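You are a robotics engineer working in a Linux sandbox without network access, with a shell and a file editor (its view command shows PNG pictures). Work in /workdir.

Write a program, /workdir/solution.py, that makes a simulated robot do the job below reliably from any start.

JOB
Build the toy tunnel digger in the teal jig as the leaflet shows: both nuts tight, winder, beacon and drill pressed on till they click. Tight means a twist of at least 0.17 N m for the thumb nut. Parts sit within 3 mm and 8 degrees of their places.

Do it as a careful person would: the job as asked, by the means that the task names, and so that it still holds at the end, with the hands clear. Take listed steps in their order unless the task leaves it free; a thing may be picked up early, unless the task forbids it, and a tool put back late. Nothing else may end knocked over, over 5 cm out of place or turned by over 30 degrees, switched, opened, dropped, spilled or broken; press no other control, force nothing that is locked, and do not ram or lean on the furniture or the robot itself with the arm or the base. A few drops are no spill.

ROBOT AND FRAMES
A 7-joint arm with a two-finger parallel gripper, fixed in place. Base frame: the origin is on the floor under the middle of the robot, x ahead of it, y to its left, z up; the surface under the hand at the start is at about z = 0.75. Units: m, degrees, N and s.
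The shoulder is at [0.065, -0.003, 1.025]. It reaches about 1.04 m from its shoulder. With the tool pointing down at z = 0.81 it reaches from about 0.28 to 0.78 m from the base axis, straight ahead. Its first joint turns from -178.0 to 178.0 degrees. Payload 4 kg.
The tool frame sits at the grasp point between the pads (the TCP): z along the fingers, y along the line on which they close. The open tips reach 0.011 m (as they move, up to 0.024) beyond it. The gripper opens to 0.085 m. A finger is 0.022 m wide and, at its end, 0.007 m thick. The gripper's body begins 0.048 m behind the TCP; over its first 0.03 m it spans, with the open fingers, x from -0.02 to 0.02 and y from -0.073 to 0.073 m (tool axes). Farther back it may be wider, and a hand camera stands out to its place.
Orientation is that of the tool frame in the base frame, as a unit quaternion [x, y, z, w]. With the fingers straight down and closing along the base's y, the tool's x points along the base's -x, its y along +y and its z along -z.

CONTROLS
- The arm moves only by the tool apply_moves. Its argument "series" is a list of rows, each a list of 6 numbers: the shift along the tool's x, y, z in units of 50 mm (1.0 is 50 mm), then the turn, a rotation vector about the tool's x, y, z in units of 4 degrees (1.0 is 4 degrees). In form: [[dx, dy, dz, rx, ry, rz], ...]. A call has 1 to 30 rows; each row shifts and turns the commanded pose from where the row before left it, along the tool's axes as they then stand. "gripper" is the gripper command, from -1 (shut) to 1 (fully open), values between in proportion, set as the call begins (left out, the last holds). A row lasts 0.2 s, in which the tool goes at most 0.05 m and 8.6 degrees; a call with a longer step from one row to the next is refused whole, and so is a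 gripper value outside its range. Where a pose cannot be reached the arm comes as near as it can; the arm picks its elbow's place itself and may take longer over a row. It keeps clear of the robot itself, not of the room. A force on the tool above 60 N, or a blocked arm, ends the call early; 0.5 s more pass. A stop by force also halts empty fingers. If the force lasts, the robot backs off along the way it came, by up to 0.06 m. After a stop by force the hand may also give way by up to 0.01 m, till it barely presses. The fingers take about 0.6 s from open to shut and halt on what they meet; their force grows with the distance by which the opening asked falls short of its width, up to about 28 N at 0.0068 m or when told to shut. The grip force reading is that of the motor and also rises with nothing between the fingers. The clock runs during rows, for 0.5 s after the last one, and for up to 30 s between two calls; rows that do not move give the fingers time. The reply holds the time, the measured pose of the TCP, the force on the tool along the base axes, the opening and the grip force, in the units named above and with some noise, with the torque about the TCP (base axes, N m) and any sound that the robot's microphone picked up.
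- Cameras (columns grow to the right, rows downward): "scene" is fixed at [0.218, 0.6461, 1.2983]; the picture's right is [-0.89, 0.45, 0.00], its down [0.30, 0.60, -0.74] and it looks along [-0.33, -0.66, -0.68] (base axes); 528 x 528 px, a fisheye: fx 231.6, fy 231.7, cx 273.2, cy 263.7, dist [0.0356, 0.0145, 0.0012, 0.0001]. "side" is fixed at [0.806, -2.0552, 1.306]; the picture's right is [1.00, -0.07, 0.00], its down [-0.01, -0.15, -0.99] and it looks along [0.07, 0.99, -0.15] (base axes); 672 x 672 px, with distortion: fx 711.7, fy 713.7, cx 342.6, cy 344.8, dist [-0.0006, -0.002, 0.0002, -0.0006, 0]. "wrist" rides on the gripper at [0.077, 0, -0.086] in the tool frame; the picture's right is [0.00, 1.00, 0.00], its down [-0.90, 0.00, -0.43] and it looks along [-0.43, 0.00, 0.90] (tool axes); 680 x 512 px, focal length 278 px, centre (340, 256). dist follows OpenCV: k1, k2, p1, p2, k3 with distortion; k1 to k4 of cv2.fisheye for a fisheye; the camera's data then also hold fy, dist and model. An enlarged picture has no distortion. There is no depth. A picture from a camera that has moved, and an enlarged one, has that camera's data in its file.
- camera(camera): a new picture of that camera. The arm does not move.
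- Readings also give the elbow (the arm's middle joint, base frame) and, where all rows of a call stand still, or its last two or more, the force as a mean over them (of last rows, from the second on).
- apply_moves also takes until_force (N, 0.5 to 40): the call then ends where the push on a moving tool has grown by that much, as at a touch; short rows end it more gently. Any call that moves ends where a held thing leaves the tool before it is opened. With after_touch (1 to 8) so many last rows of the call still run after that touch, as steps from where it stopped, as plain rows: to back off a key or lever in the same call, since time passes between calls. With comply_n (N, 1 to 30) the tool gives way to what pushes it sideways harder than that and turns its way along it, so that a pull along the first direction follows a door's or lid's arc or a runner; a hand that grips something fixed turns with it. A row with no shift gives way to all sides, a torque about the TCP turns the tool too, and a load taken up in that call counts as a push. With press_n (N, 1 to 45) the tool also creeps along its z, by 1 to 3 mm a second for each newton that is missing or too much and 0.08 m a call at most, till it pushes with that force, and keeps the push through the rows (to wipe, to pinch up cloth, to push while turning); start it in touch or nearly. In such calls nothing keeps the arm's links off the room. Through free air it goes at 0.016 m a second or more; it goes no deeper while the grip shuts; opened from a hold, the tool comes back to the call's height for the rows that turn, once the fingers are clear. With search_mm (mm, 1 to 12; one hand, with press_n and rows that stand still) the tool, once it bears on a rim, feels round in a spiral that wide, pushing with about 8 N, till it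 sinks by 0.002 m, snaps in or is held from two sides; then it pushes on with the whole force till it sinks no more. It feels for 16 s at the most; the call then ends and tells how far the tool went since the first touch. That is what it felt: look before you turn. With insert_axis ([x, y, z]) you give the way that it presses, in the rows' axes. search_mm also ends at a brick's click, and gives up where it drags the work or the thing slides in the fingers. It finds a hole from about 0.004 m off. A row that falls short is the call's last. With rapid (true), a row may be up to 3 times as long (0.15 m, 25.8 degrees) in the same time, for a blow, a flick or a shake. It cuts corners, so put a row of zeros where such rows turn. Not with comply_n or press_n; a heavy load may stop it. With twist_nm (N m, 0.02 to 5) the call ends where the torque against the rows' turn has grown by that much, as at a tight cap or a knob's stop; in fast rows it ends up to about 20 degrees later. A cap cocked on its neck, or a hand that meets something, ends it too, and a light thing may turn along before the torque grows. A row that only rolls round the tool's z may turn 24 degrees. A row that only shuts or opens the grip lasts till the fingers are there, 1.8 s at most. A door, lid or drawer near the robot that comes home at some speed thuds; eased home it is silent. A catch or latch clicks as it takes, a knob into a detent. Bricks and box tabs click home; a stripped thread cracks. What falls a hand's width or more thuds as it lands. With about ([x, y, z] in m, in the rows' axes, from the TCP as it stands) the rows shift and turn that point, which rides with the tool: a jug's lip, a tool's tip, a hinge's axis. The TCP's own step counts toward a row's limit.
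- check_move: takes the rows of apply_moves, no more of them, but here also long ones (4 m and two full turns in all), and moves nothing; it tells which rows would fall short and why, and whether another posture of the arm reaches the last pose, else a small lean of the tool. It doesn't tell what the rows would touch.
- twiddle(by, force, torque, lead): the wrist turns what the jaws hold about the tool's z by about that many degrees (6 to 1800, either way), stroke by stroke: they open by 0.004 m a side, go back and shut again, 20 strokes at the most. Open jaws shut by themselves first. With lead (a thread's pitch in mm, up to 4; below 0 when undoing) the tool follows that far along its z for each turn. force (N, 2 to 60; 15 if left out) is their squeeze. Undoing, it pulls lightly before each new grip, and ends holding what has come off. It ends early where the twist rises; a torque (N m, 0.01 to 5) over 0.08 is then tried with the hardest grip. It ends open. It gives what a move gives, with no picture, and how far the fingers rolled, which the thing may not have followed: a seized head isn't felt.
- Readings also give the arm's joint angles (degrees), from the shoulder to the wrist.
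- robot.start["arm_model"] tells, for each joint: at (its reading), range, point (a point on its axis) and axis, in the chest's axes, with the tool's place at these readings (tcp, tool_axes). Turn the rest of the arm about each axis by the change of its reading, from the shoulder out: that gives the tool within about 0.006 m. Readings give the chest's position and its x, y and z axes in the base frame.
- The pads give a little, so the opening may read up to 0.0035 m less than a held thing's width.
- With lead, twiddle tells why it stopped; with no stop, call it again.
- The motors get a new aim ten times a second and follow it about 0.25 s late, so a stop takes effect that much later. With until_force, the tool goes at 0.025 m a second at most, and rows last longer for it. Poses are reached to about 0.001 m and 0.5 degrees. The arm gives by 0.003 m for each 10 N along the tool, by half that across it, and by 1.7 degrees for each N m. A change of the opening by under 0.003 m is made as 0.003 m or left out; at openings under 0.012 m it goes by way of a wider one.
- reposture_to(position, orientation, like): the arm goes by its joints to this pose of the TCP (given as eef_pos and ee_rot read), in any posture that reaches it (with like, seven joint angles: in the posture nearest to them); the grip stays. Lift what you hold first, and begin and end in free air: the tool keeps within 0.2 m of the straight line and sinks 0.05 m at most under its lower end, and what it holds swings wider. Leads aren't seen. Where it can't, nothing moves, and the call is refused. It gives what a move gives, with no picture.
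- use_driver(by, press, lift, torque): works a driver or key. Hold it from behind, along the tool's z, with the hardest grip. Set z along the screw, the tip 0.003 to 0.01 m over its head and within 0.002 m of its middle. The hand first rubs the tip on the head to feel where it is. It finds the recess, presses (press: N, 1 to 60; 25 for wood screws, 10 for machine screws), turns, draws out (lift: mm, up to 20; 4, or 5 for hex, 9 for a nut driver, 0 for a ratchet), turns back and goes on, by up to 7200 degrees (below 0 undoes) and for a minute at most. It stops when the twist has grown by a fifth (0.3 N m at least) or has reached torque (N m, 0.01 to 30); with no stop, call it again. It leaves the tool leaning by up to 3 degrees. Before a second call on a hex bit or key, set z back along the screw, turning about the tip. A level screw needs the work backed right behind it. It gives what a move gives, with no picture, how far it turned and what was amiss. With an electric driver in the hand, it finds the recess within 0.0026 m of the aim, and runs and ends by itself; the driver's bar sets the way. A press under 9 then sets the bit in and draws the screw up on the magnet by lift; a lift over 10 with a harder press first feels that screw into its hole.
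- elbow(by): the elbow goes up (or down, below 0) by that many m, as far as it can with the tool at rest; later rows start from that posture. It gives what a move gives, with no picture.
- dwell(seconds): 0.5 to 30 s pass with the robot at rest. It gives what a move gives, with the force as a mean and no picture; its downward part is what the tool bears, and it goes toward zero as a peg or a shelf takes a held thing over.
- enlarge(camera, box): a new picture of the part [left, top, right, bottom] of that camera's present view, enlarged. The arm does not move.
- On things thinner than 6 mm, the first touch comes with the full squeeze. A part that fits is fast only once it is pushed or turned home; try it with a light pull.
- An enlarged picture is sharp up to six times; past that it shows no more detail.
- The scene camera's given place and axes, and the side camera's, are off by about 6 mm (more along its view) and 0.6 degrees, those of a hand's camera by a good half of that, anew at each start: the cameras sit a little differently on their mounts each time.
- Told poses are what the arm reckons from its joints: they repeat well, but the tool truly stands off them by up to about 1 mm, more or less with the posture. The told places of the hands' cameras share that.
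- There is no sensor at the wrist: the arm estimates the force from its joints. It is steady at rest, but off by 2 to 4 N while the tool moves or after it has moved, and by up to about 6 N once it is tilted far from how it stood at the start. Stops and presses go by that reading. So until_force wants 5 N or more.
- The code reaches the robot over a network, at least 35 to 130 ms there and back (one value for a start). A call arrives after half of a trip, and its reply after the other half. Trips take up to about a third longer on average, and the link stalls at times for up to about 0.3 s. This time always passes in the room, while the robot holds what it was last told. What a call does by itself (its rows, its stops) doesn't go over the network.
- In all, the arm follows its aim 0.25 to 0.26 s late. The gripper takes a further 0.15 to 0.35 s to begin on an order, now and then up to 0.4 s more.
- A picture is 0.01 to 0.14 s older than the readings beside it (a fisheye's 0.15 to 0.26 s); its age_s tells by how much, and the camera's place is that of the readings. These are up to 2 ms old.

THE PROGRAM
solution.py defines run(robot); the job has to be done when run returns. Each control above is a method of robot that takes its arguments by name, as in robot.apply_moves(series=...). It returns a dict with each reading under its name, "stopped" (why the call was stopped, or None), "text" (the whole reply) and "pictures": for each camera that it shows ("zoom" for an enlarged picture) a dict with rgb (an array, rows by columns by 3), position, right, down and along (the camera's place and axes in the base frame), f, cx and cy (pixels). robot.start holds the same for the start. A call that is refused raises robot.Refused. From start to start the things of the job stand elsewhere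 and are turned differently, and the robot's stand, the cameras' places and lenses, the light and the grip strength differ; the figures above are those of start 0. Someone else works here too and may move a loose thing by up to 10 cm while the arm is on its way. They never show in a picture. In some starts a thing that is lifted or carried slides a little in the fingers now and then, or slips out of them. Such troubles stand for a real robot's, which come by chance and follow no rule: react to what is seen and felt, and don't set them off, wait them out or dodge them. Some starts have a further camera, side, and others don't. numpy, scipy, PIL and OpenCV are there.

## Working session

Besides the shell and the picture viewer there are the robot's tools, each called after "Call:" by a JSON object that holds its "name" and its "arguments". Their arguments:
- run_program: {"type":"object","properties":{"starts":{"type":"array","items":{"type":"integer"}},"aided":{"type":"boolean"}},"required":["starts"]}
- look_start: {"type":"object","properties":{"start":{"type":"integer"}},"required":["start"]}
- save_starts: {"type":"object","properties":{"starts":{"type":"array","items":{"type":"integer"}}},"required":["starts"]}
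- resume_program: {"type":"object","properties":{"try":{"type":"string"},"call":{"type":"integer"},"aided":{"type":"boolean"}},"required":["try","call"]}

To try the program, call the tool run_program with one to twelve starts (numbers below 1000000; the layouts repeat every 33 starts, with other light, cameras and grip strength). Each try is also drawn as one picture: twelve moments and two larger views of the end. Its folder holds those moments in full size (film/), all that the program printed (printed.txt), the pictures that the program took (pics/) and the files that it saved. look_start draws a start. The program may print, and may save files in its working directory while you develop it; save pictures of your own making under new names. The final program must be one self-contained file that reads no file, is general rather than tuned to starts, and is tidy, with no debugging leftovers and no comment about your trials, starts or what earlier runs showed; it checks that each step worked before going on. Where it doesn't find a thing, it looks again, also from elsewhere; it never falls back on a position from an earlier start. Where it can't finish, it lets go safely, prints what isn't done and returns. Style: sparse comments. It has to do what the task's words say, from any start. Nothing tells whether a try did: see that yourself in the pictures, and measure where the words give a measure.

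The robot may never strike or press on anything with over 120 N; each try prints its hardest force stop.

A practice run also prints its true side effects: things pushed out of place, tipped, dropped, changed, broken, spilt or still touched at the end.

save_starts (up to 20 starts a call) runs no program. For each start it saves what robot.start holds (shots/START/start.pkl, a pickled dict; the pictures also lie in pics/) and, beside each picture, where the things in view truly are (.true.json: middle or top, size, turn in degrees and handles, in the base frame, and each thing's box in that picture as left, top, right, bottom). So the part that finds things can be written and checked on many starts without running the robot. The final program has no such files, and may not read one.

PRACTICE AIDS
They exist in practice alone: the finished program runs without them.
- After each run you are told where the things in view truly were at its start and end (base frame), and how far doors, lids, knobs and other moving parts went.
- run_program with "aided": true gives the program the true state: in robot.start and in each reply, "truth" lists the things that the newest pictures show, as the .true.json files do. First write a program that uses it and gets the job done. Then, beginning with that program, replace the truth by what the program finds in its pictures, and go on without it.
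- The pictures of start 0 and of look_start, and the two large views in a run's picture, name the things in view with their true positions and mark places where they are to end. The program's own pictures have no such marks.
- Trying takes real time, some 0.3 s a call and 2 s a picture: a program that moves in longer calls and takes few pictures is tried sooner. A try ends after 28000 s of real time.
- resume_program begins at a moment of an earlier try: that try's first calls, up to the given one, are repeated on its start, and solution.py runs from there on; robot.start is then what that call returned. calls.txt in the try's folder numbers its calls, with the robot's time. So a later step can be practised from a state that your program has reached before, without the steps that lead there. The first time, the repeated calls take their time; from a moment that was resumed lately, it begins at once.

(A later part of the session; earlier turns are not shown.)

```bash
cd /workdir/dev && cat s3_vision.py s4_arm.py
```

```text
# ---------------------------------------------------------------- pictures

TOLD_MOUNT = pose((0.0769, 0, -0.0865), np.array([[0, -0.90277, -0.43013], [1, 0, 0], [0, -0.43013, 0.90277]]))
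# hue, its tolerance, least saturation
HUES = {'teal': (183, 22, 0.22), 'blue': (218, 22, 0.3), 'green': (128, 30, 0.3), 'yellow': (47, 13, 0.5),
        'orange': (22, 13, 0.5), 'red': (3, 14, 0.35), 'brown': (10, 40, 0.12), 'wood': (35, 15, 0.3)}
PLAIN = ('white', 'grey', 'steel')


def nudge(T, d, about):
    """T shifted by d[:3] and turned by d[3:] (radians) about a point."""
    R = Rotation.from_rotvec(d[3:]).as_matrix()
    return pose(about + R @ (T[:3, 3] - about) + d[:3], R @ T[:3, :3])


def some(k, most):
    return k[np.linspace(0, len(k) - 1, min(most, len(k))).astype(int)]


def sample(image, px):
    return cv2.remap(image, np.asarray(px, np.float32), None, cv2.INTER_NEAREST)


def ramp(x, a, b):
    return np.clip((x - a) / (b - a), 0, 1)


class View:
    """A wrist camera picture with the tool's pose; the lens sits at eye.mount in the tool frame."""

    def __init__(self, picture, eye, width):
        axes = np.array([picture['right'], picture['down'], picture['along']], float).T
        self.tool = pose(picture['position'], Rotation.from_matrix(axes).as_matrix()) @ inv(TOLD_MOUNT)
        self.eye, self.width = eye, width
        self.f, self.centre = picture['f'], np.array([picture['cx'], picture['cy']]) - 0.5
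        self.rgb = np.asarray(picture['rgb'])
        self.size = np.array(self.rgb.shape[1::-1])

    @property
    def cam(self):
        return self.tool @ self.eye.mount

    def project(self, pts):
        q = apply(inv(self.cam), pts)
        return self.centre + self.f * q[..., :2] / np.maximum(q[..., 2:], 1e-3)

    def inside(self, px, border=3):
        fits = (px >= border) & (px <= self.size - 1 - border)
        return fits[..., 0] & fits[..., 1]

    def scale(self, point):
        """Pixels per metre at a point."""
        return self.f / max(apply(inv(self.cam), point)[2], 0.03)

    def on_level(self, px, z):
        ray = np.concatenate([(px - self.centre) / self.f, np.ones_like(px[..., :1])], -1) @ self.cam[:3, :3].T
        return self.cam[:3, 3] + ray * (z - self.cam[2, 3]) / np.minimum(ray[..., 2:], -1e-3)

    @functools.lru_cache(6)
    def smooth(self, sigma):
        return cv2.GaussianBlur(np.float32(self.rgb), (0, 0), sigma)

    def grain(self):
        return np.median(np.abs(self.rgb - self.smooth(1.0))[::3, ::3]) + 0.25

    @functools.lru_cache(18)
    def colour(self, name):
        """How well each pixel suits a colour, from 0 to 1."""
        h, s, v = cv2.split(cv2.cvtColor(self.smooth(1.4) / self.eye.white, cv2.COLOR_RGB2HSV))
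        v = v / np.percentile(v[::8, ::8], 85)
        if name in HUES:
            hue, wide, least = HUES[name]
            suits = ramp(np.abs(wrap(h - hue)), wide * 1.3, wide * 0.8) * ramp(s, least * 0.7, least * 1.1)
            if name == 'brown':
                return suits * ramp(v, 0.75, 0.6) * ramp(s, 0.7, 0.55)
            return suits * ramp(s * v, 0.04, 0.08)
        low, high = {'black': (-1, 0.45), 'grey': (0.15, 0.9), 'white': (0.35, 9), 'steel': (0.05, 9)}[name]
        return ramp(s * v, 0.3, 0.15) * ramp(v, low, low + 0.1) * ramp(v, high + 0.1, high - 0.1)

    def lines(self):
        """Thin edges; each pixel holds the cosine and sine of twice the edge's angle, weighted by its clearness."""
        img = self.smooth(1.3)
        gx, gy, wx, wy = [cv2.Sobel(i, -1, *d, scale=0.125) for i in (img, self.smooth(4.0)) for d in ((1, 0), (0, 1))]
        thin = cv2.Canny(np.int16(gx * 64), np.int16(gy * 64), 8, 8, L2gradient=True) > 0
        xx, yy, xy, wide, light = [cv2.transform(g, np.ones((1, 3))) for g in (gx * gx, gy * gy, gx * gy, wx * gx + wy * gy, img)]
        floor = (0.6 * self.grain + 0.3 + 0.006 * light) ** 4
        power = xx + yy + 1e-6
        return np.dstack([xx - yy, 2 * xy]) * (thin * ramp(wide / power, 0.8, 0.55) * power / (power ** 2 + floor))[..., None]

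    @functools.lru_cache(12)
    def directions(self, blur):
        """The thin edges spread by blur pixels, as vectors of length up to 1."""
        field = cv2.GaussianBlur(self.lines, (0, 0), blur) * float(2.5 * blur)
        return field / np.maximum(cv2.magnitude(*cv2.split(field)), 1)[..., None]

    def showing(self, shape, T, local, others):
        """Which of the shape's own points lie in the picture with nothing in front of them."""
        pts, lens = apply(T, local), self.cam[:3, 3]
        k = np.flatnonzero(self.inside(self.project(pts)))
        for solid, place, grow in [(shape, T, -0.15), (hand_shape(self.width), self.tool, 0.5), *[(*o, 0.3) for o in others]]:
            back = inv(place)
            k = k[~solid.hides(apply(back, pts[k]), apply(back, lens), grow * MM)]
        return k

    def edges(self, shape, T, others=(), most=2500):
        """Points on the shape's edges that should show, with their places and normals in the picture."""
        k = shape.facing_edges(apply(inv(T), self.cam[:3, 3]))
        k = some(k[self.inside(self.project(apply(T, shape.edge[k])))], most)
        k = k[self.showing(shape, T, shape.edge[k], others)]
        pts = apply(T, shape.edge[k])
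        px = self.project(pts)
        run = unit(self.project(pts + 1e-4 * shape.tangent[k] @ T[:3, :3].T) - px)
        return pts, px, np.c_[-run[:, 1], run[:, 0]]

    def offsets(self, px, normal, reach):
        """How far along each normal the clearest nearby edge lies, in pixels, and how clear it is (0 to 1)."""
        step = max(1.0, reach / 8)
        s = np.arange(-int(reach / step) - 2, int(reach / step) + 3) * step
        img = self.smooth(0.7 * 2.0 ** np.round(np.log2(step)))
        run = np.c_[normal[:, 1], -normal[:, 0]]
        lines = [(px + run * t * step)[:, None] + normal[:, None] * s[:, None] for t in (-2, -1, 0, 1, 2)]
        strip = np.mean([cv2.remap(img, line.astype(np.float32), None, cv2.INTER_LINEAR, borderMode=cv2.BORDER_REPLICATE)
                         for line in lines], 0)
        rise = np.linalg.norm(strip[:, 2:] - strip[:, :-2], axis=2) / 2
        floor = 1.5 * self.grain / step + 0.5 + 0.015 * strip[:, 2:-2].mean(2)
        mid = rise[:, 1:-1]
        clear = mid ** 2 / (mid ** 2 + floor ** 2) * (mid >= rise[:, 2:]) * (mid >= rise[:, :-2])
        i = np.argmax(clear * mid ** 0.3 * np.exp(-(s[2:-2] / reach) ** 2), axis=1)
        rows = np.arange(len(px))
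        a, b, c = rise[rows, i], rise[rows, i + 1], rise[rows, i + 2]
        return s[i + 2] + step * np.clip((a - c) / (2 * np.minimum(a - 2 * b + c, -1e-6)), -0.5, 0.5), clear[rows, i]

    def measure(self, shape, T, reach, others=()):
        """Edge points, the direction in which each is measured, its miss in metres and its weight."""
        pts, px, normal = self.edges(shape, T, others)
        if len(pts) < 3:
            return pts[:0], pts[:0], np.zeros(0), np.zeros(0)
        scale = self.scale(pts.mean(0))
        reach = max(reach * scale, 2.0)
        miss, clear = self.offsets(px, normal, reach)
        q = apply(inv(self.cam), pts)
        way = np.c_[normal, -(normal * q[:, :2]).sum(1) / q[:, 2]] @ self.cam[:3, :3].T
        trust = min(1, 200 / len(pts)) / 6 / max(0.12 * MM, reach / scale / 5) ** 2
        return pts, way, miss * q[:, 2] / self.f, trust * clear * np.clip(1 - (miss / reach) ** 2, 0, 1) ** 2

    def scan(self, shape, T, shifts, blur, others=(), most=200):
        """How well edges and colours agree with the shape under each shift, and how many edge points show."""
        pts, px, normal = self.edges(shape, T, others, most)
        skin = self.showing(shape, T, shape.skin[:min(most, 600)], others)
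        if len(pts) < 8 or len(skin) < 2:
            return np.zeros(len(shifts)), 0
        middle = pts.mean(0)
        moved = np.complex64((self.project(middle + shifts) - self.project(middle)) @ [1, 1j])[:, None]

        def under(image, points):
            return sample(image, (moved + np.complex64(points @ [1, 1j]))[..., None].view(np.float32)).reshape(len(shifts), -1)
        blur = 2.0 ** (np.round(2 * np.log2(max(blur * self.scale(middle), 1.2))) / 2)
        edges = under(self.directions(blur), px) @ np.complex64((normal @ [1, 1j]) ** 2).view(np.float32) / len(px)
        spots, names = self.project(apply(T, shape.skin[skin])), shape.skin_colour[skin]
        colours = sum(under(self.colour(name), spots[names == name]).sum(1) for name in set(names)) / len(skin)
        return np.maximum(edges, 0) * (0.15 + 0.85 * colours), len(pts)


def fit(views, shape, T, slack, others=(), axes=np.eye(3), reaches=(2.5, 1.5, 1, 0.6, 0.4), about=None, prior=None):
    """The pose at which the shape's edges lie best on the pictures'; slack (mm, degrees, along axes) ties it to the prior."""
    prior = T if prior is None else prior
    about = apply(prior, shape.middle) if about is None else about
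    pivot = apply(inv(prior), about)
    spread = np.kron(np.eye(2), axes) * np.r_[np.array(slack[:3]) * MM, np.radians(slack[3:])].clip(1e-6)
    tie = np.linalg.inv(spread @ spread.T)
    for reach in reaches:
        centre = apply(T, pivot)
        H, b = tie.copy(), -tie @ np.r_[centre - about, np.radians(rotvec(T[:3, :3] @ prior[:3, :3].T))]
        for view in views:
            pts, way, miss, weight = view.measure(shape, T, reach * MM, others)
            J = np.c_[way, np.cross(pts - centre, way)]
            H += J.T @ (J * weight[:, None])
            b += J.T @ (weight * miss)
        T = nudge(T, np.linalg.solve(H, b), centre)
    return T


def agreement(views, shape, T, others=()):
    """How well the pictures show the shape at this pose (0 to 1), and on how many edge points that rests."""
    scores, counts = zip(*[view.scan(shape, T, np.zeros((1, 3)), 0.3 * MM, others, 2500) for view in views])
    return float(np.ravel(scores) @ counts) / max(sum(counts), 1), max(counts)


def grid(half, step, axes=(EX, EY)):
    ticks = np.arange(-round(half / step), round(half / step) + 1) * step
    return np.array(list(itertools.product(ticks, repeat=len(axes)))) @ np.array(axes)


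def best_of(views, shape, poses, shifts, blur, others=(), keep=1):
    """The best few of the poses, each under its best shift."""
    found = []
    for T in poses:
        scores, counts = zip(*[view.scan(shape, T, shifts, blur, others) for view in views])
        total = np.array(counts) @ np.array(scores) / (sum(counts) + 15)
        found.append((total.max(), shifted(T, shifts[total.argmax()])))
    return sorted(found, key=lambda f: -f[0])[:keep]


def turned(shape, T, angles, axis=EZ):
    return [nudge(T, np.r_[0, 0, 0, np.radians(a) * axis], apply(T, shape.middle)) for a in angles]


def covered(view, things):
    """A mask of the pixels that the hand and the given (shape, pose) pairs take up."""
    mask = np.zeros(view.size[::-1], np.uint8)
    for shape, T in [(hand_shape(view.width), view.tool), *things]:
        for solid in shape.solids:
            pts = apply(T, solid.pts)
            if apply(inv(view.cam), pts)[:, 2].min() > 0.01:
                cv2.fillConvexPoly(mask, cv2.convexHull(np.rint(view.project(pts)).astype(np.int32)), 1)
    return cv2.dilate(mask, np.ones((7, 7))) > 0


def likely_spots(views, shape, area, height, known, most):
    """Places over an area (frame, corners) where the pictures show the shape's colour and nothing known accounts for it."""
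    (frame, lo, hi), cell, colour = area, 0.003, shape.solids[0].colour
    x, y = np.meshgrid(np.arange(lo[0], hi[0], cell), np.arange(lo[1], hi[1], cell))
    pts = apply(frame, np.dstack([x, y, np.full_like(x, height)]))
    total, seen = np.zeros((*x.shape, 3), np.float32), np.zeros(x.shape)
    for view in views:
        px = view.project(pts)
        below = apply(inv(frame), view.on_level(px, frame[2, 3]))[..., :2]
        sign = (view.colour(colour) * ~covered(view, known))[..., None] * [1, 0, 0]
        if colour in PLAIN:
            sign = sign[..., :1] * np.dstack([np.linalg.norm(view.lines, axis=2), view.lines]) * 4
        fair = ((below > lo) & (below < hi)).all(2, keepdims=True)
        total += sample(cv2.blur(np.float32(sign), (5, 5)), px) * fair
        seen += view.inside(px)
    heap = cv2.GaussianBlur(total / np.maximum(seen, 1)[..., None], (0, 0), 0.35 * shape.radius / cell)
    heap = heap[..., 0] - 0.7 * np.hypot(heap[..., 1], heap[..., 2])
    peaks = (heap >= cv2.dilate(heap, np.ones((int(0.8 * shape.radius / cell) + 2,) * 2))) & (heap > 0.012)
    return pts[peaks][np.argsort(-heap[peaks])[:most]]


def bench_edge(views, frame, outward, span, known, far=0.8):
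    """How far from the frame's origin the light bench top ends in a direction."""
    distances, run = np.arange(0.1, far, 0.002), np.cross(EZ, outward)
    pts = distances[:, None, None] * outward + np.linspace(*span, 80)[:, None] * run
    steps = []
    for view in views:
        inner, outer = [view.project(apply(frame, pts + d * outward)) for d in (-0.004, 0.004)]
        free = view.smooth(1.0).mean(2) * ~covered(view, known)
        a, b = sample(free, inner), sample(free, outer)
        steps.append(np.ma.masked_where(a * b == 0, (a - b) / (a + b + 20)))
    steps = np.ma.hstack(steps)
    drop = np.ma.median(steps, 1).filled(0) * (steps.count(1) > 25)
    clear = np.flatnonzero(drop > max(0.04, 0.5 * drop.max()))
    return distances[clear[0]] + 0.003 if len(clear) else far


def seeing(views, shape, T, most):
    """The views that show the most of a shape, in the finest detail."""
    pts = apply(T, shape.skin[:40])
    share = [v.inside(v.project(pts)).mean() ** 2 * v.scale(pts.mean(0)) ** 0.3 for v in views]
    return [views[k] for k in np.argsort(share)[::-1][:most] if share[k] > 0]


def settle(views, shape, T, spread, turn, others=(), about=None):
    """The shape's pose when it stands level with T, within spread (m) and turn (degrees) of it."""
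    step, seen = max(spread / 10, 0.6 * MM), min(shape.radius, 0.06)
    count = int(np.radians(turn) * seen / (1.5 * step) + 0.5)
    _, T = best_of(views, shape, turned(shape, T, np.linspace(-turn, turn, 2 * count + 1) * (count > 0)), grid(spread, step), 0.6 * step, others)[0]
    return fit(views, shape, T, (3, 3, 0, 0, 0, turn), others, reaches=(step / MM + 0.7, 1, 0.6, 0.4), about=about)


def calibrate(eye, stands, shape, T):
    """Fits the camera's mount and a fixed shape's pose to groups of views, each taken in one posture of the arm."""
    seen = [(views, settle(views, shape, T, 0.025, 3)) for views in stands]
    seen = [(views, S) for views, S in seen if agreement(views, shape, S)[0] > 0.2]
    spread = np.r_[[20 * MM] * 2, 1.5 * MM, 1e-6, 1e-6, 0.1, [6 * MM] * 3, [0.01] * 3, ([0.4 * MM] * 3 + [0.001] * 3) * len(seen)]
    total = np.zeros(len(spread))
    total[2] = T[2, 3] - BENCH
    for k, (views, S) in enumerate(seen):
        lens, R = views[0].cam[:3, 3], S[:3, :3] @ T[:3, :3].T
        total[12 + 6 * k:18 + 6 * k] = *(S[:3, 3] - lens - R @ (T[:3, 3] - lens)), *np.radians(rotvec(R))
    for reach in (2.5, 2.5, 2, 1.5, 1, 0.7, 0.5, 0.4):
        H, b = np.diag(spread ** -2.0), -total / spread ** 2
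        for k, (views, _) in enumerate(seen):
            own = slice(12 + 6 * k, 18 + 6 * k)
            for view in views:
                lens, R = view.cam[:3, 3], view.tool[:3, :3]
                pts, way, miss, weight = view.measure(shape, nudge(T, total[own], lens), reach * MM)
                J = np.zeros((len(pts), len(spread)))
                J[:, own] = np.c_[way, np.cross(pts - lens, way)]
                J[:, :12] = np.c_[way, np.cross(pts - T[:3, 3], way), -way @ R, -np.cross(pts - lens, way) @ R]
                H += J.T @ (J * weight[:, None])
                b += J.T @ (weight * miss)
        step = np.linalg.solve(H, b)
        total += step
        T, eye.mount = nudge(T, step[:6], T[:3, 3]), nudge(eye.mount, step[6:12], eye.mount[:3, 3])
    return T


# ---------------------------------------------------------------- the arm

SHOULDER = np.array([0.06, 0, 1.025])
UPPER_ARM, FOREARM, WRIST = 0.4208, 0.3143, 0.3095
FULL_REACH = 0.722
DOWN = np.diag([-1.0, 1, -1])
STILL = [0.0] * 6


def azimuth(p):
    return np.degrees(np.arctan2(p[1] - SHOULDER[1], p[0] - SHOULDER[0]))


def wrist_of(T):
    return T[..., :3, 3] - WRIST * T[..., :3, 2]


def posture(T):
    """With the elbow up: the wrist's distance from the shoulder, its bend, its roll and how far it bends downward."""
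    w = wrist_of(T) - SHOULDER
    d = np.linalg.norm(w, axis=-1)
    rise = np.arcsin(w[..., 2] / d) + np.arccos(np.clip((UPPER_ARM ** 2 + d * d - FOREARM ** 2) / (2 * UPPER_ARM * d), -1, 1))
    upper = np.cos(rise)[..., None] * unit(w * [1, 1, 0]) + np.sin(rise)[..., None] * EZ
    fore = unit(w - UPPER_ARM * upper)
    down = (np.cross(unit(np.cross(EZ, w)), fore) * T[..., :3, 2]).sum(-1)
    fore = np.einsum('...i,...ij->...j', fore, T[..., :3, :3])
    return d, angle(fore, EZ), np.degrees(np.arctan2(fore[..., 1], fore[..., 0])), down


def strain(T):
    """How awkward tool poses are for the arm; endless where it can't work in them."""
    d, bend, roll, down = posture(T)
    tilt = angle(T[..., :3, 2], -EZ)
    cost = tilt / 60 + np.abs(roll) / 400 + ramp(np.abs(roll), 120, 158) + ramp(d, 0.68, FULL_REACH) + ramp(down, 0.45, 0.15)
    works = (d > 0.28) & (d < FULL_REACH - 0.01) & (bend > 22) & (bend < 110) & (np.abs(roll) < 155) & (tilt < 62) & (down > 0.15)
    return np.where(works, cost, np.inf)


def passable(path):
    """Whether the wrist keeps away from its straight position and its stops."""
    _, bend, roll, down = posture(np.array(path))
    return bend.min() > 19 and down.min() > 0.1 and np.abs(roll).max() < 168


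def within_reach(T):
    w = wrist_of(T) - SHOULDER
    r = np.hypot(*w[:2])
    return shifted(T, w * [1, 1, 0] * (np.clip(r, 0.24, np.sqrt(max(FULL_REACH ** 2 - w[2] ** 2, 0.06))) / r - 1))


def line(A, B, step=0.045, turn=8.0):
    d, a = gap(A, B)
    spin = rotvec(A[:3, :3].T @ B[:3, :3])
    return [pose(A[:3, 3] + (B[:3, 3] - A[:3, 3]) * s, A[:3, :3] @ rot(spin, s))
            for s in np.linspace(0, 1, int(max(d / step, a / turn)) + 2)[1:]]


def swing(corners, step, turn, upright):
    """Poses along a polyline, turning the way round that the wrist allows; upright (0 to 1) lessens the lean midway."""
    ends = corners[0], corners[-1]
    leans = [rotvec(turn_onto(-EZ, T[:3, 2])) for T in ends]
    yaws = [yaw_of(rot(lean, -1) @ T[:3, :3] @ DOWN) for lean, T in zip(leans, ends)]
    wanted = posture(ends[1])[2] - posture(ends[0])[2] + wrap(azimuth(wrist_of(ends[1])) - azimuth(wrist_of(ends[0])))
    spin = wanted + wrap(yaws[1] - yaws[0] - wanted)
    pts = np.array([T[:3, 3] for T in corners])
    run = np.r_[0, np.cumsum(np.linalg.norm(np.diff(pts, axis=0), axis=1) + 1e-9)]
    count = int(max(run[-1] / step, np.hypot(spin, np.linalg.norm(leans[1] - leans[0]) + 90 * upright) / turn)) + 2
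    return [pose([np.interp(s * run[-1], run, c) for c in pts.T],
                 rot(leans[0] + (leans[1] - leans[0]) * s, 1 - upright * np.sin(np.pi * s)) @ rot(EZ, yaws[0] + spin * s) @ DOWN) for s in np.linspace(0, 1, count)]


class Arm:
    """Moves in the base frame. The robot goes on from its commanded pose, so that pose is tracked as aim."""

    def __init__(self, robot):
        self.robot = robot
        self.mount, self.white = TOLD_MOUNT, np.full(3, 255, np.float32)
        self.sounds = []
        self.read(robot.start)
        self.aim = self.tool

    def read(self, reply):
        self.reply = reply
        self.tool = pose(reply['eef_pos'], Rotation.from_quat(reply['ee_rot']).as_matrix())
        self.width, self.force = reply['gripper_width'], np.array(reply['wrist_force'])
        self.sounds += [row for row in reply.get('text', '').splitlines() if row.startswith('heard')]
        return reply

    def run(self, path, rest=0, **options):
        """Follows the poses; tells whether it got to the last."""
        rows, ends, T = [], [], self.aim
        for corner in path:
            for nxt in line(T, corner, 0.0499, 8.5):
                step = inv(T) @ nxt
                rows.append([*map(float, step[:3, 3] / 0.05), *map(float, rotvec(step[:3, :3]) / 4)])
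                ends.append(T := nxt)
        rows, ends = rows + [STILL] * rest, ends + [T] * rest
        for first in range(0, len(rows), 30):
            reply = self.read(self.robot.apply_moves(series=rows[first:first + 30], **options))
            self.aim = ends[:first + 30][-1]
            d, a = gap(self.aim, self.tool)
            if reply['stopped'] or d > 0.006 or a > 3:
                self.aim = self.tool
                return False
        return True

    def glide(self, path):
        """Follows a path through free air, keeping the elbow up."""
        count = -(-len(path) // 16)
        for k in range(count):
            if not self.run(path[k * len(path) // count:(k + 1) * len(path) // count], rest=2 * (k == count - 1)):
                return False
            if abs(self.reply['joint angles'][2]) > 22:
                self.read(self.robot.elbow(by=0.15))
        return True

    def feel(self, end, step=0.002, force=6.0):
        """Moves straight on till something resists; tells whether nothing did."""
        return self.run(line(self.aim, end, step), rest=1, until_force=force)

    def steer(self, via, end, step=0.002):
        """Feels its way through via to end, taking out what the arm is off by sideways."""
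        ahead, off = unit(end[:3, 3] - via[:3, 3]), np.zeros(3)
        for goal, gain in ((shifted(via, -2.5 * MM * ahead), 0.7), (via, 0.5)):
            if not self.feel(shifted(goal, off), 0.005):
                return False
            miss = goal[:3, 3] - self.tool[:3, 3]
            off += (gain if np.linalg.norm(miss) < 1.5 * MM else 1) * (miss - ahead * (miss @ ahead))
        return self.run(line(shifted(via, off), shifted(end, off), step), rest=1, until_force=6)

    def grope(self, way):
        """Feels round for a hole; if it finds none, it backs off."""
        reply = self.read(self.robot.apply_moves(series=[STILL] * 2, press_n=7, search_mm=3.5,
                                                 insert_axis=[float(c) for c in way @ self.tool[:3, :3]]))
        log('  grope', extra(reply)[:70])  #D
        self.aim = self.tool
        if 'measured' not in str(reply['stopped']):
            self.run([shifted(self.aim, -0.01 * way)], rest=2)
            self.aim = self.tool

    def roll(self, by, step, **options):
        """Turns about the tool's z, clockwise from above; tells whether it went all the way."""
        count = int(abs(by) / step) + 1
        reply = self.read(self.robot.apply_moves(series=[[0, 0, 0, 0, 0, float(by / count / 4)]] * count, **options))
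        self.aim = self.tool if reply['stopped'] else self.aim @ flat(0, 0, 0, by)
        return not reply['stopped']

    def open_to(self, width):
        self.run([], rest=1, gripper=float(np.clip(width / 0.0425 - 1, -1, 1)))

    def photo(self, points=None, margin=0.01):
        """A wrist picture, enlarged so that it just holds the points."""
        if points is None:
            return View(self.robot.camera(camera='wrist')['pictures']['wrist'], self, self.width)
        whole = self.robot.start['pictures']['wrist']
        size = np.array(whole['rgb'].shape[1::-1], float)
        q = apply(inv(self.tool @ self.mount), points)
        depth = np.maximum(q[:, 2:], 0.03)
        px = [whole['cx'], whole['cy']] + whole['f'] * q[:, :2] / depth
        lo, hi = (px - whole['f'] * margin / depth).min(0).clip(0, size), (px + whole['f'] * margin / depth).max(0).clip(0, size)
        span = size * np.clip(((hi - lo) / size).max(), 1 / 6, 1)
        corner = np.clip((lo + hi - span) / 2, 0, size - span)
        reply = self.robot.enlarge(camera='wrist', box=[int(round(c)) for c in (*corner, *(corner + span))])
        return View(reply['pictures']['zoom'], self, self.width)

    def facing(self, point, distance, lean, spin=0.0, row=0.3):
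        """The tool's pose that has a point in the clear part of the picture, leaning outward, the camera spun from the far side."""
        R = rot(EZ, azimuth(point)) @ rot(EY, -lean) @ rot(EZ, 180 + spin) @ DOWN
        return pose(point - R @ apply(self.mount, distance * unit(np.array([0, -row, 1]))), R)
```

```bash
cd /workdir/dev && cat s5_kinds.py s6_plan.py
```

```text
# ---------------------------------------------------------------- kinds of part and ways to hold them

Grip = collections.namedtuple('Grip', 'tool width cost final')
PITCHES = (0, 12, -12, 24, -24, 36, -36, 48, -48)


def pinch(point, across, width, pitch, past, cost, final):
    """The two tool poses on a part (mm) that shut along across, pitched about it, with the finger tips past a point."""
    z = rot(across, pitch) @ -EZ
    centre = np.array(point) * MM + z * (past * MM - finger_reach(width * MM))
    return [Grip(pose(centre, np.c_[np.cross(y, z), y, z]), width * MM, cost, final) for y in (across, -across)]


def pinches(point, across, width, depths, pitches=PITCHES, cost=0.0, final=True):
    return [g for (k, depth), pitch in itertools.product(enumerate(depths), pitches)
            for g in pinch(point, across, width, pitch, depth - 8 * abs(np.sin(np.radians(pitch))), cost + 0.4 * k + abs(pitch) / 40, final)]


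def turns(step, axis=EZ, about=(0, 0, 0)):
    return [nudge(np.eye(4), np.r_[0, 0, 0, np.radians(a) * axis], np.array(about) * MM) for a in np.arange(0, 359, step)]


def pinches_round(point, width, depths, **options):
    return [g for a in range(0, 180, 30) for g in pinches(point, rot(EZ, a) @ EY, width, depths, **options)]


def pinches_by_corners(point, diagonal, depths, angles):
    return [g for a in angles for g in pinches(point, rot(EZ, a) @ EY, diagonal * np.cos(np.radians(wrap(a - 45, 90))), depths,
                                               cost=2 + abs(wrap(a - 45, 90)) / 15, final=False)]


class Kind:
    """alike: the moves that leave a part as good as it was; period: the turn about z after which it looks the same."""

    def __init__(self, shape, grips, alike=(np.eye(4),), period=360, stand=np.eye(4), count=1, falls=()):
        self.shape, self.grips, self.alike = shape, grips, np.array(alike)
        self.period, self.stands, self.count = period, [stand], count
        for fall in falls:
            self.add_fall(*fall)

    def add_fall(self, axis, by, point, width):
        """A way in which the part can lie when it has fallen over, with grips to turn it round or stand it up."""
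        R = rot(axis, by)
        self.stands.append(pose(-(self.shape.corners @ R[2]).min() * EZ, R))
        for pitch in np.sign(-by) * np.array([90, 70, 56, 45, 36]):
            past = 6.0
            for T in (self.stands[0], self.stands[-1]):
                tilt = np.radians(angle(T[:3, :3] @ rot(axis, pitch) @ EZ, EZ))
                if tilt < 1.1:
                    past = min(past, (apply(T, np.array(point) * MM)[2] / MM - 2.2 - 11 * np.sin(tilt)) / np.cos(tilt))
            self.grips += pinch(point, axis, width, pitch, past, 1.5 - past / 6, False)

    def period_at(self, T):
        return self.period if T[2, 2] > 0.7 else 360


def make_kinds():
    spun, half = turns(15), turns(180)
    along_body = [(x, abs(x) / 40) for x in (0, -15, 15, -40, 40, -70, 70)]
    return {
        'shell': Kind(shell_shape(),
                      [g for x, cost in along_body for g in pinches((x, 0, 17), EY, 56, (9,), cost=cost)]
                      + [g for y in (-18.5, 18.5) for g in pinches_round((19, y, 33), 8, (5.5,), cost=3)]),
        'chassis': Kind(chassis_shape(),
                        [g for x, cost in along_body for g in pinches((x, 0, 22), EY, 56, (8,), cost=cost)]
                        + pinches_round((0, 0, 52), 6, (12,), cost=2.5)),
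        'drill': Kind(drill_shape(), pinches((3, 0, 0), EY, 70.1, (2, -3), (0, 9, -9, 18, -18)), turns(60, EX),
                      stand=pose((0, 0, 33.23 * MM), rot(EY, 18.62) @ rot(EX, 30))),
        'axle': Kind(axle_shape(),
                     pinches((0, 37.3, 22), EY, 12.4, (4,), (0,)) + pinches((0, 37.3, 0), EX, 53.8, (7,), cost=1.5, final=False)
                     + pinches((0, 0, 0), EX, 6, (7,), cost=1, final=False),
                     [A @ B for A in half for B in turns(10, EY)], 180, pose((0, 0, 26.9 * MM)), 2),
        'cab': Kind(cab_shape(), pinches((0, 0, 14), EY, 44, (8,)) + pinches_by_corners((0, 0, 14), 62.2, (8,), (33, 45, 57)),
                    turns(90), 90, falls=[(EY, 90, (0, 0, 14), 44)]),
        'shaft': Kind(shaft_shape(),
                      pinches((40.5, 0, 0), EY, 14, (6,), PITCHES[:5]) + pinches((-46, 0, 0), EY, 22, (5,), PITCHES[:5], cost=0.6),
                      turns(10, EX), stand=pose((0, 0, 22 * MM)), falls=[(EY, 0.9, (40.5, 0, 0), 14)]),
        'red gear': Kind(gear_shape('red', 18, 19.1, 7), pinches((0, 0, 15), EY, 14, (6.5,)), turns(20), 20),
        'blue gear': Kind(gear_shape('blue', 14, 15.7, 6.2), pinches((0, 0, 15), EY, 12.4, (6.5,)), turns(360 / 14), 360 / 14),
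        'seat': Kind(seat_shape(), pinches((0, 0, 12), EY, 24, (4.5,)) + pinches((0, 0, 12), EX, 24, (4.5,), cost=0.3)
                     + pinches_by_corners((0, 0, 12), 32.7, (4.5,), (30, 45, 60, 120, 135, 150)),
                     falls=[(axis, by, (0, 0, 11), 24) for axis in (EX, EY) for by in (90, -90)]),
        'nut': Kind(nut_shape(), pinches((0, 0, 10), EY, 24.8, (5,)), spun, 0, count=2, falls=[(EY, 90, (0, 0, 9), 24.8)]),
        'beacon': Kind(beacon_shape(), pinches((0, 0, 9), EY, 18, (6,)), spun, 0, falls=[(EY, 90, (0, 0, 9), 18)]),
        'pipe': Kind(pipe_shape(), pinches((0, 0, 36), EY, 14, (11,)), spun, 0, count=2, falls=[(EY, 92, (0, 0, 26), 14)]),
        'motor': Kind(motor_shape(), pinches((0, 0, 38), EY, 32, (6,)) + pinches((0, 0, 38), EX, 36, (6,), cost=0.2), half, 180,
                      falls=[(EY, 90, (0, 0, 26), 32), (EX, 90, (0, 0, 26), 36)]),
        'winder': Kind(winder_shape(), pinches((0, 0, 26), EY, 4.8, (8,)) + pinches((0, 0, 26), EX, 29.8, (7,), cost=1),
                       half, 180, falls=[(EX, 99.3, (0, 0, 26), 29.8)]),
    }


class Thing:
    def __init__(self, name, shape, T, kind=None):
        self.name, self.shape, self.pose, self.kind = name, shape, T, kind


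def bodies(things):
    return [(t.shape, t.pose) for t in things]


def nearby(pairs, point, distance):
    return [(shape, T) for shape, T in pairs if np.linalg.norm(np.clip(point, *shape.bounds(T)) - point) < distance]


def pinpoint(views, shape, period, starts, spread, known, keep=4):
    """Searches the level round each start, through all turns about the upright; returns scored poses, best first."""
    step = max(1.5 * MM, shape.radius / 14)
    turn = np.degrees(1.6 * step / shape.radius)
    rough, found = [], []
    for T in starts:
        shown, others = seeing(views, shape, T, 4), nearby(known, T[:3, 3], 0.15)
        if shown:
            poses = turned(shape, T, np.arange(0, period or 1, turn))
            rough += [(*r, shown, others) for r in best_of(shown[:1], shape, poses, grid(spread, step), 0.7 * step, others, 3)]
    for _, T, shown, others in sorted(rough, key=lambda r: -r[0])[:keep]:
        finer = turned(shape, T, np.arange(-2, 3) * turn / 3 if period else [0])
        _, T = best_of(shown[:2], shape, finer, grid(step, step / 3), 0.3 * step, others)[0]
        T = fit(shown, shape, T, (5, 5, 0.6, 0, 0, 10 if period else 0), others, reaches=(step / MM / 2 + 0.7, 1.2, 0.8))
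        score, count = agreement(shown, shape, T, others)
        if clearance(shape, T, others) > -2.5 * MM:
            found.append((score * count / (count + 10), T))
    return sorted(found, key=lambda f: -f[0])


def discover(views, kind, stand, area, known):
    """Scored poses at which a part of this kind seems to stand apart from all that is known."""
    shape = kind.shape
    middle = apply(stand, shape.middle)
    spots = likely_spots(views, shape, area, middle[2], known, 16 if shape.solids[0].colour in PLAIN else 6)
    return pinpoint(views, shape, kind.period_at(stand), [shifted(stand, p - middle) for p in spots], np.clip(0.8 * shape.radius, 0.014, 0.055), known, 10)


# ---------------------------------------------------------------- planning

HOVER = 0.05
ROOMY = 0.008
Stance = collections.namedtuple('Stance', 'cost turn opening')
Plan = collections.namedtuple('Plan', 'cost grip pick place target')
NO_PLAN = Plan(np.inf, None, None, None, None)


class Site:
    """A pose of a part and the best way for the hand to hold it there with each grip; exit is the way out of a fitting."""

    def __init__(self, kind, T, obstacles, bench, exit=None):
        self.kind, self.pose, self.bench, self.exit = kind, T, bench, exit
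        self.obstacles = nearby(obstacles, T[:3, 3], 0.45)
        self.tools = T @ kind.alike @ np.array([g.tool for g in kind.grips])[:, None]
        self.strains = strain(self.tools)
        self.stance = functools.cache(self.find_stance)

    def crowding(self, T, width, opening):
        back = -HOVER * T[:3, 2] if self.exit is None else self.exit
        shut, wide = hand_shape(width), hand_shape(opening)
        if clearance(shut, T, [self.bench], 1.5 * MM) < 1.5 * MM or clearance(wide, T, [(self.kind.shape, self.pose)], MM) < MM:
            return np.inf
        least = clearance(shut, T, self.obstacles, ROOMY)
        for share in (0, 0.3, 0.65, 1):
            least = clearance(wide, shifted(T, share * back), self.obstacles, least)
            if least < MM:
                return np.inf
        return 3 * (1 - least / ROOMY) ** 2

    def find_stance(self, i):
        width, best = self.kind.grips[i].width, Stance(np.inf, None, None)
        for k in np.argsort(self.strains[i]):
            for spare, extra in ((14 * MM, 0), (7 * MM, 0.6)) if self.exit is None else ((6 * MM, 0),):
                cost, opening = self.strains[i, k] + extra, min(width + spare, 0.085)
                if cost < best.cost - 0.1:
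                    cost += self.crowding(self.tools[i, k], width, opening)
                    if cost < best.cost:
                        best = Stance(cost, self.kind.alike[k], opening)
        return best

    def has_grip(self, most):
        return any(self.stance(i).cost < most for i in np.argsort(self.strains.min(1)))


def first_move(sites):
    """The first move in the cheapest chain that takes a part from the first site to the last, by way of any of the others."""
    grips, goal = sites[0].kind.grips, len(sites) - 1
    own = np.array([g.cost + 2 for g in grips])
    costs = np.array([site.strains.min(1) for site in sites])
    costs[goal, [not g.final for g in grips]] = np.inf
    while True:
        to_go = np.r_[np.full(goal, np.inf), 0]
        for _ in range(4):
            onward = costs + to_go[:, None]
            totals = costs + own + onward.min(0)
            to_go = np.r_[totals.min(1)[:goal], 0]
        if to_go[0] == np.inf:
            return NO_PLAN
        chain = [(0, totals[0].argmin())]
        while len(chain) < 8 and (site := onward[:, chain[-1][1]].argmin()) != goal:
            chain += [(site, chain[-1][1]), (site, totals[site].argmin())]
        chain.append((goal, chain[-1][1]))
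        # Costs start as hopes; a site is searched for clashes only once the best chain runs through it.
        for site, grip in [chain[0], *chain[:0:-1]]:
            if costs[site, grip] != sites[site].stance(grip).cost:
                costs[site, grip] = sites[site].stance(grip).cost
                break
        else:
            target, grip = sites[chain[1][0]], chain[1][1]
            return Plan(to_go[0], grips[grip], sites[0].stance(grip), target.stance(grip), target)


def free_spots(kind, stand, area, obstacles, near, most=3):
    """Poses in which a part could rest on the bench, apart from other things and handy for the arm."""
    (frame, lo, hi), cell, found = area, 0.004, []
    size = np.int32((hi - lo) / cell)
    free = np.pad(np.ones(size[::-1] - 4, np.uint8), 2)
    for shape, T in obstacles:
        for solid in shape.solids:
            cv2.fillConvexPoly(free, cv2.convexHull(np.int32((apply(inv(frame) @ T, solid.pts)[:, :2] - lo) / cell)), 0)
    room = cv2.distanceTransform(free, cv2.DIST_L2, 5) * cell
    cells = np.mgrid[:size[0]:3, :size[1]:3].reshape(2, -1).T
    pts = apply(frame, np.c_[lo + (cells + 0.5) * cell, np.zeros(len(cells))])
    handy = 2 * np.abs(np.linalg.norm((pts - SHOULDER)[:, :2], axis=1) - 0.52) + 0.5 * np.linalg.norm(pts - near, axis=1)
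    centred = shifted(stand, -apply(stand, kind.shape.middle) * [1, 1, 0])
    for yaw in np.arange(0, kind.period_at(stand) or 1, 30):
        outline = np.unique(np.rint(apply(flat(0, 0, 0, yaw) @ centred, kind.shape.probes)[:, :2] / cell).astype(int), axis=0)
        at = (cells[:, None] + outline).clip(0, size - 1)
        least = room[at[..., 1], at[..., 0]].min(1)
        costs = np.where(least > 0.014, handy + ramp(least, 0.045, 0.01), np.inf)
        for _ in range(most):
            if np.isfinite(costs.min()):
                found.append(flat(*pts[costs.argmin()], yaw_of(frame) + yaw) @ centred)
                costs[np.linalg.norm(pts - found[-1][:3, 3], axis=1) < 0.08] = np.inf
    return found


def route(start, target, load, obstacles, aside, step):
    """A path that stays as low as the obstacles allow; load holds (shape, pose in the tool frame) pairs."""
    def lift(T, margin):
        for height in np.arange(0, 0.32, 0.012):
            up = within_reach(shifted(T, height * EZ))
            if all(clearance(shape, up @ at, obstacles, margin) >= margin for shape, at in load):
                return height
        return np.inf

    best, least = None, np.inf
    for (margin, cost), corners in itertools.product(((0.016, 0), (0.006, 0.2)), ([start, target], [start, *aside, target])):
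        if cost + sum(gap(*pair)[0] for pair in zip(corners, corners[1:])) < least - 0.15:
            ways = (swing(corners, step, 8, upright) for upright in (0, 0.4, 0.8))
            path = next((way for way in ways if passable([within_reach(T) for T in way[1:-1]] or [target])), None)
            if path is None:
                continue
            lifts = np.array([0, *[lift(T, margin) for T in path], 0])
            lifts = np.max([lifts[:-2], lifts[1:-1], lifts[2:]], 0)
            if np.isfinite(lifts).all():
                path = [start, *[within_reach(shifted(T, h * EZ)) for T, h in zip(path, lifts)], target]
                cost += sum(gap(*pair)[0] for pair in zip(path, path[1:]))
                if cost < least:
                    best, least = path, cost
    return best and [T for a, b in zip(best, best[1:]) if max(gap(a, b)) > 1e-4 for T in line(a, b, 1.1 * step, 8.4)]
```

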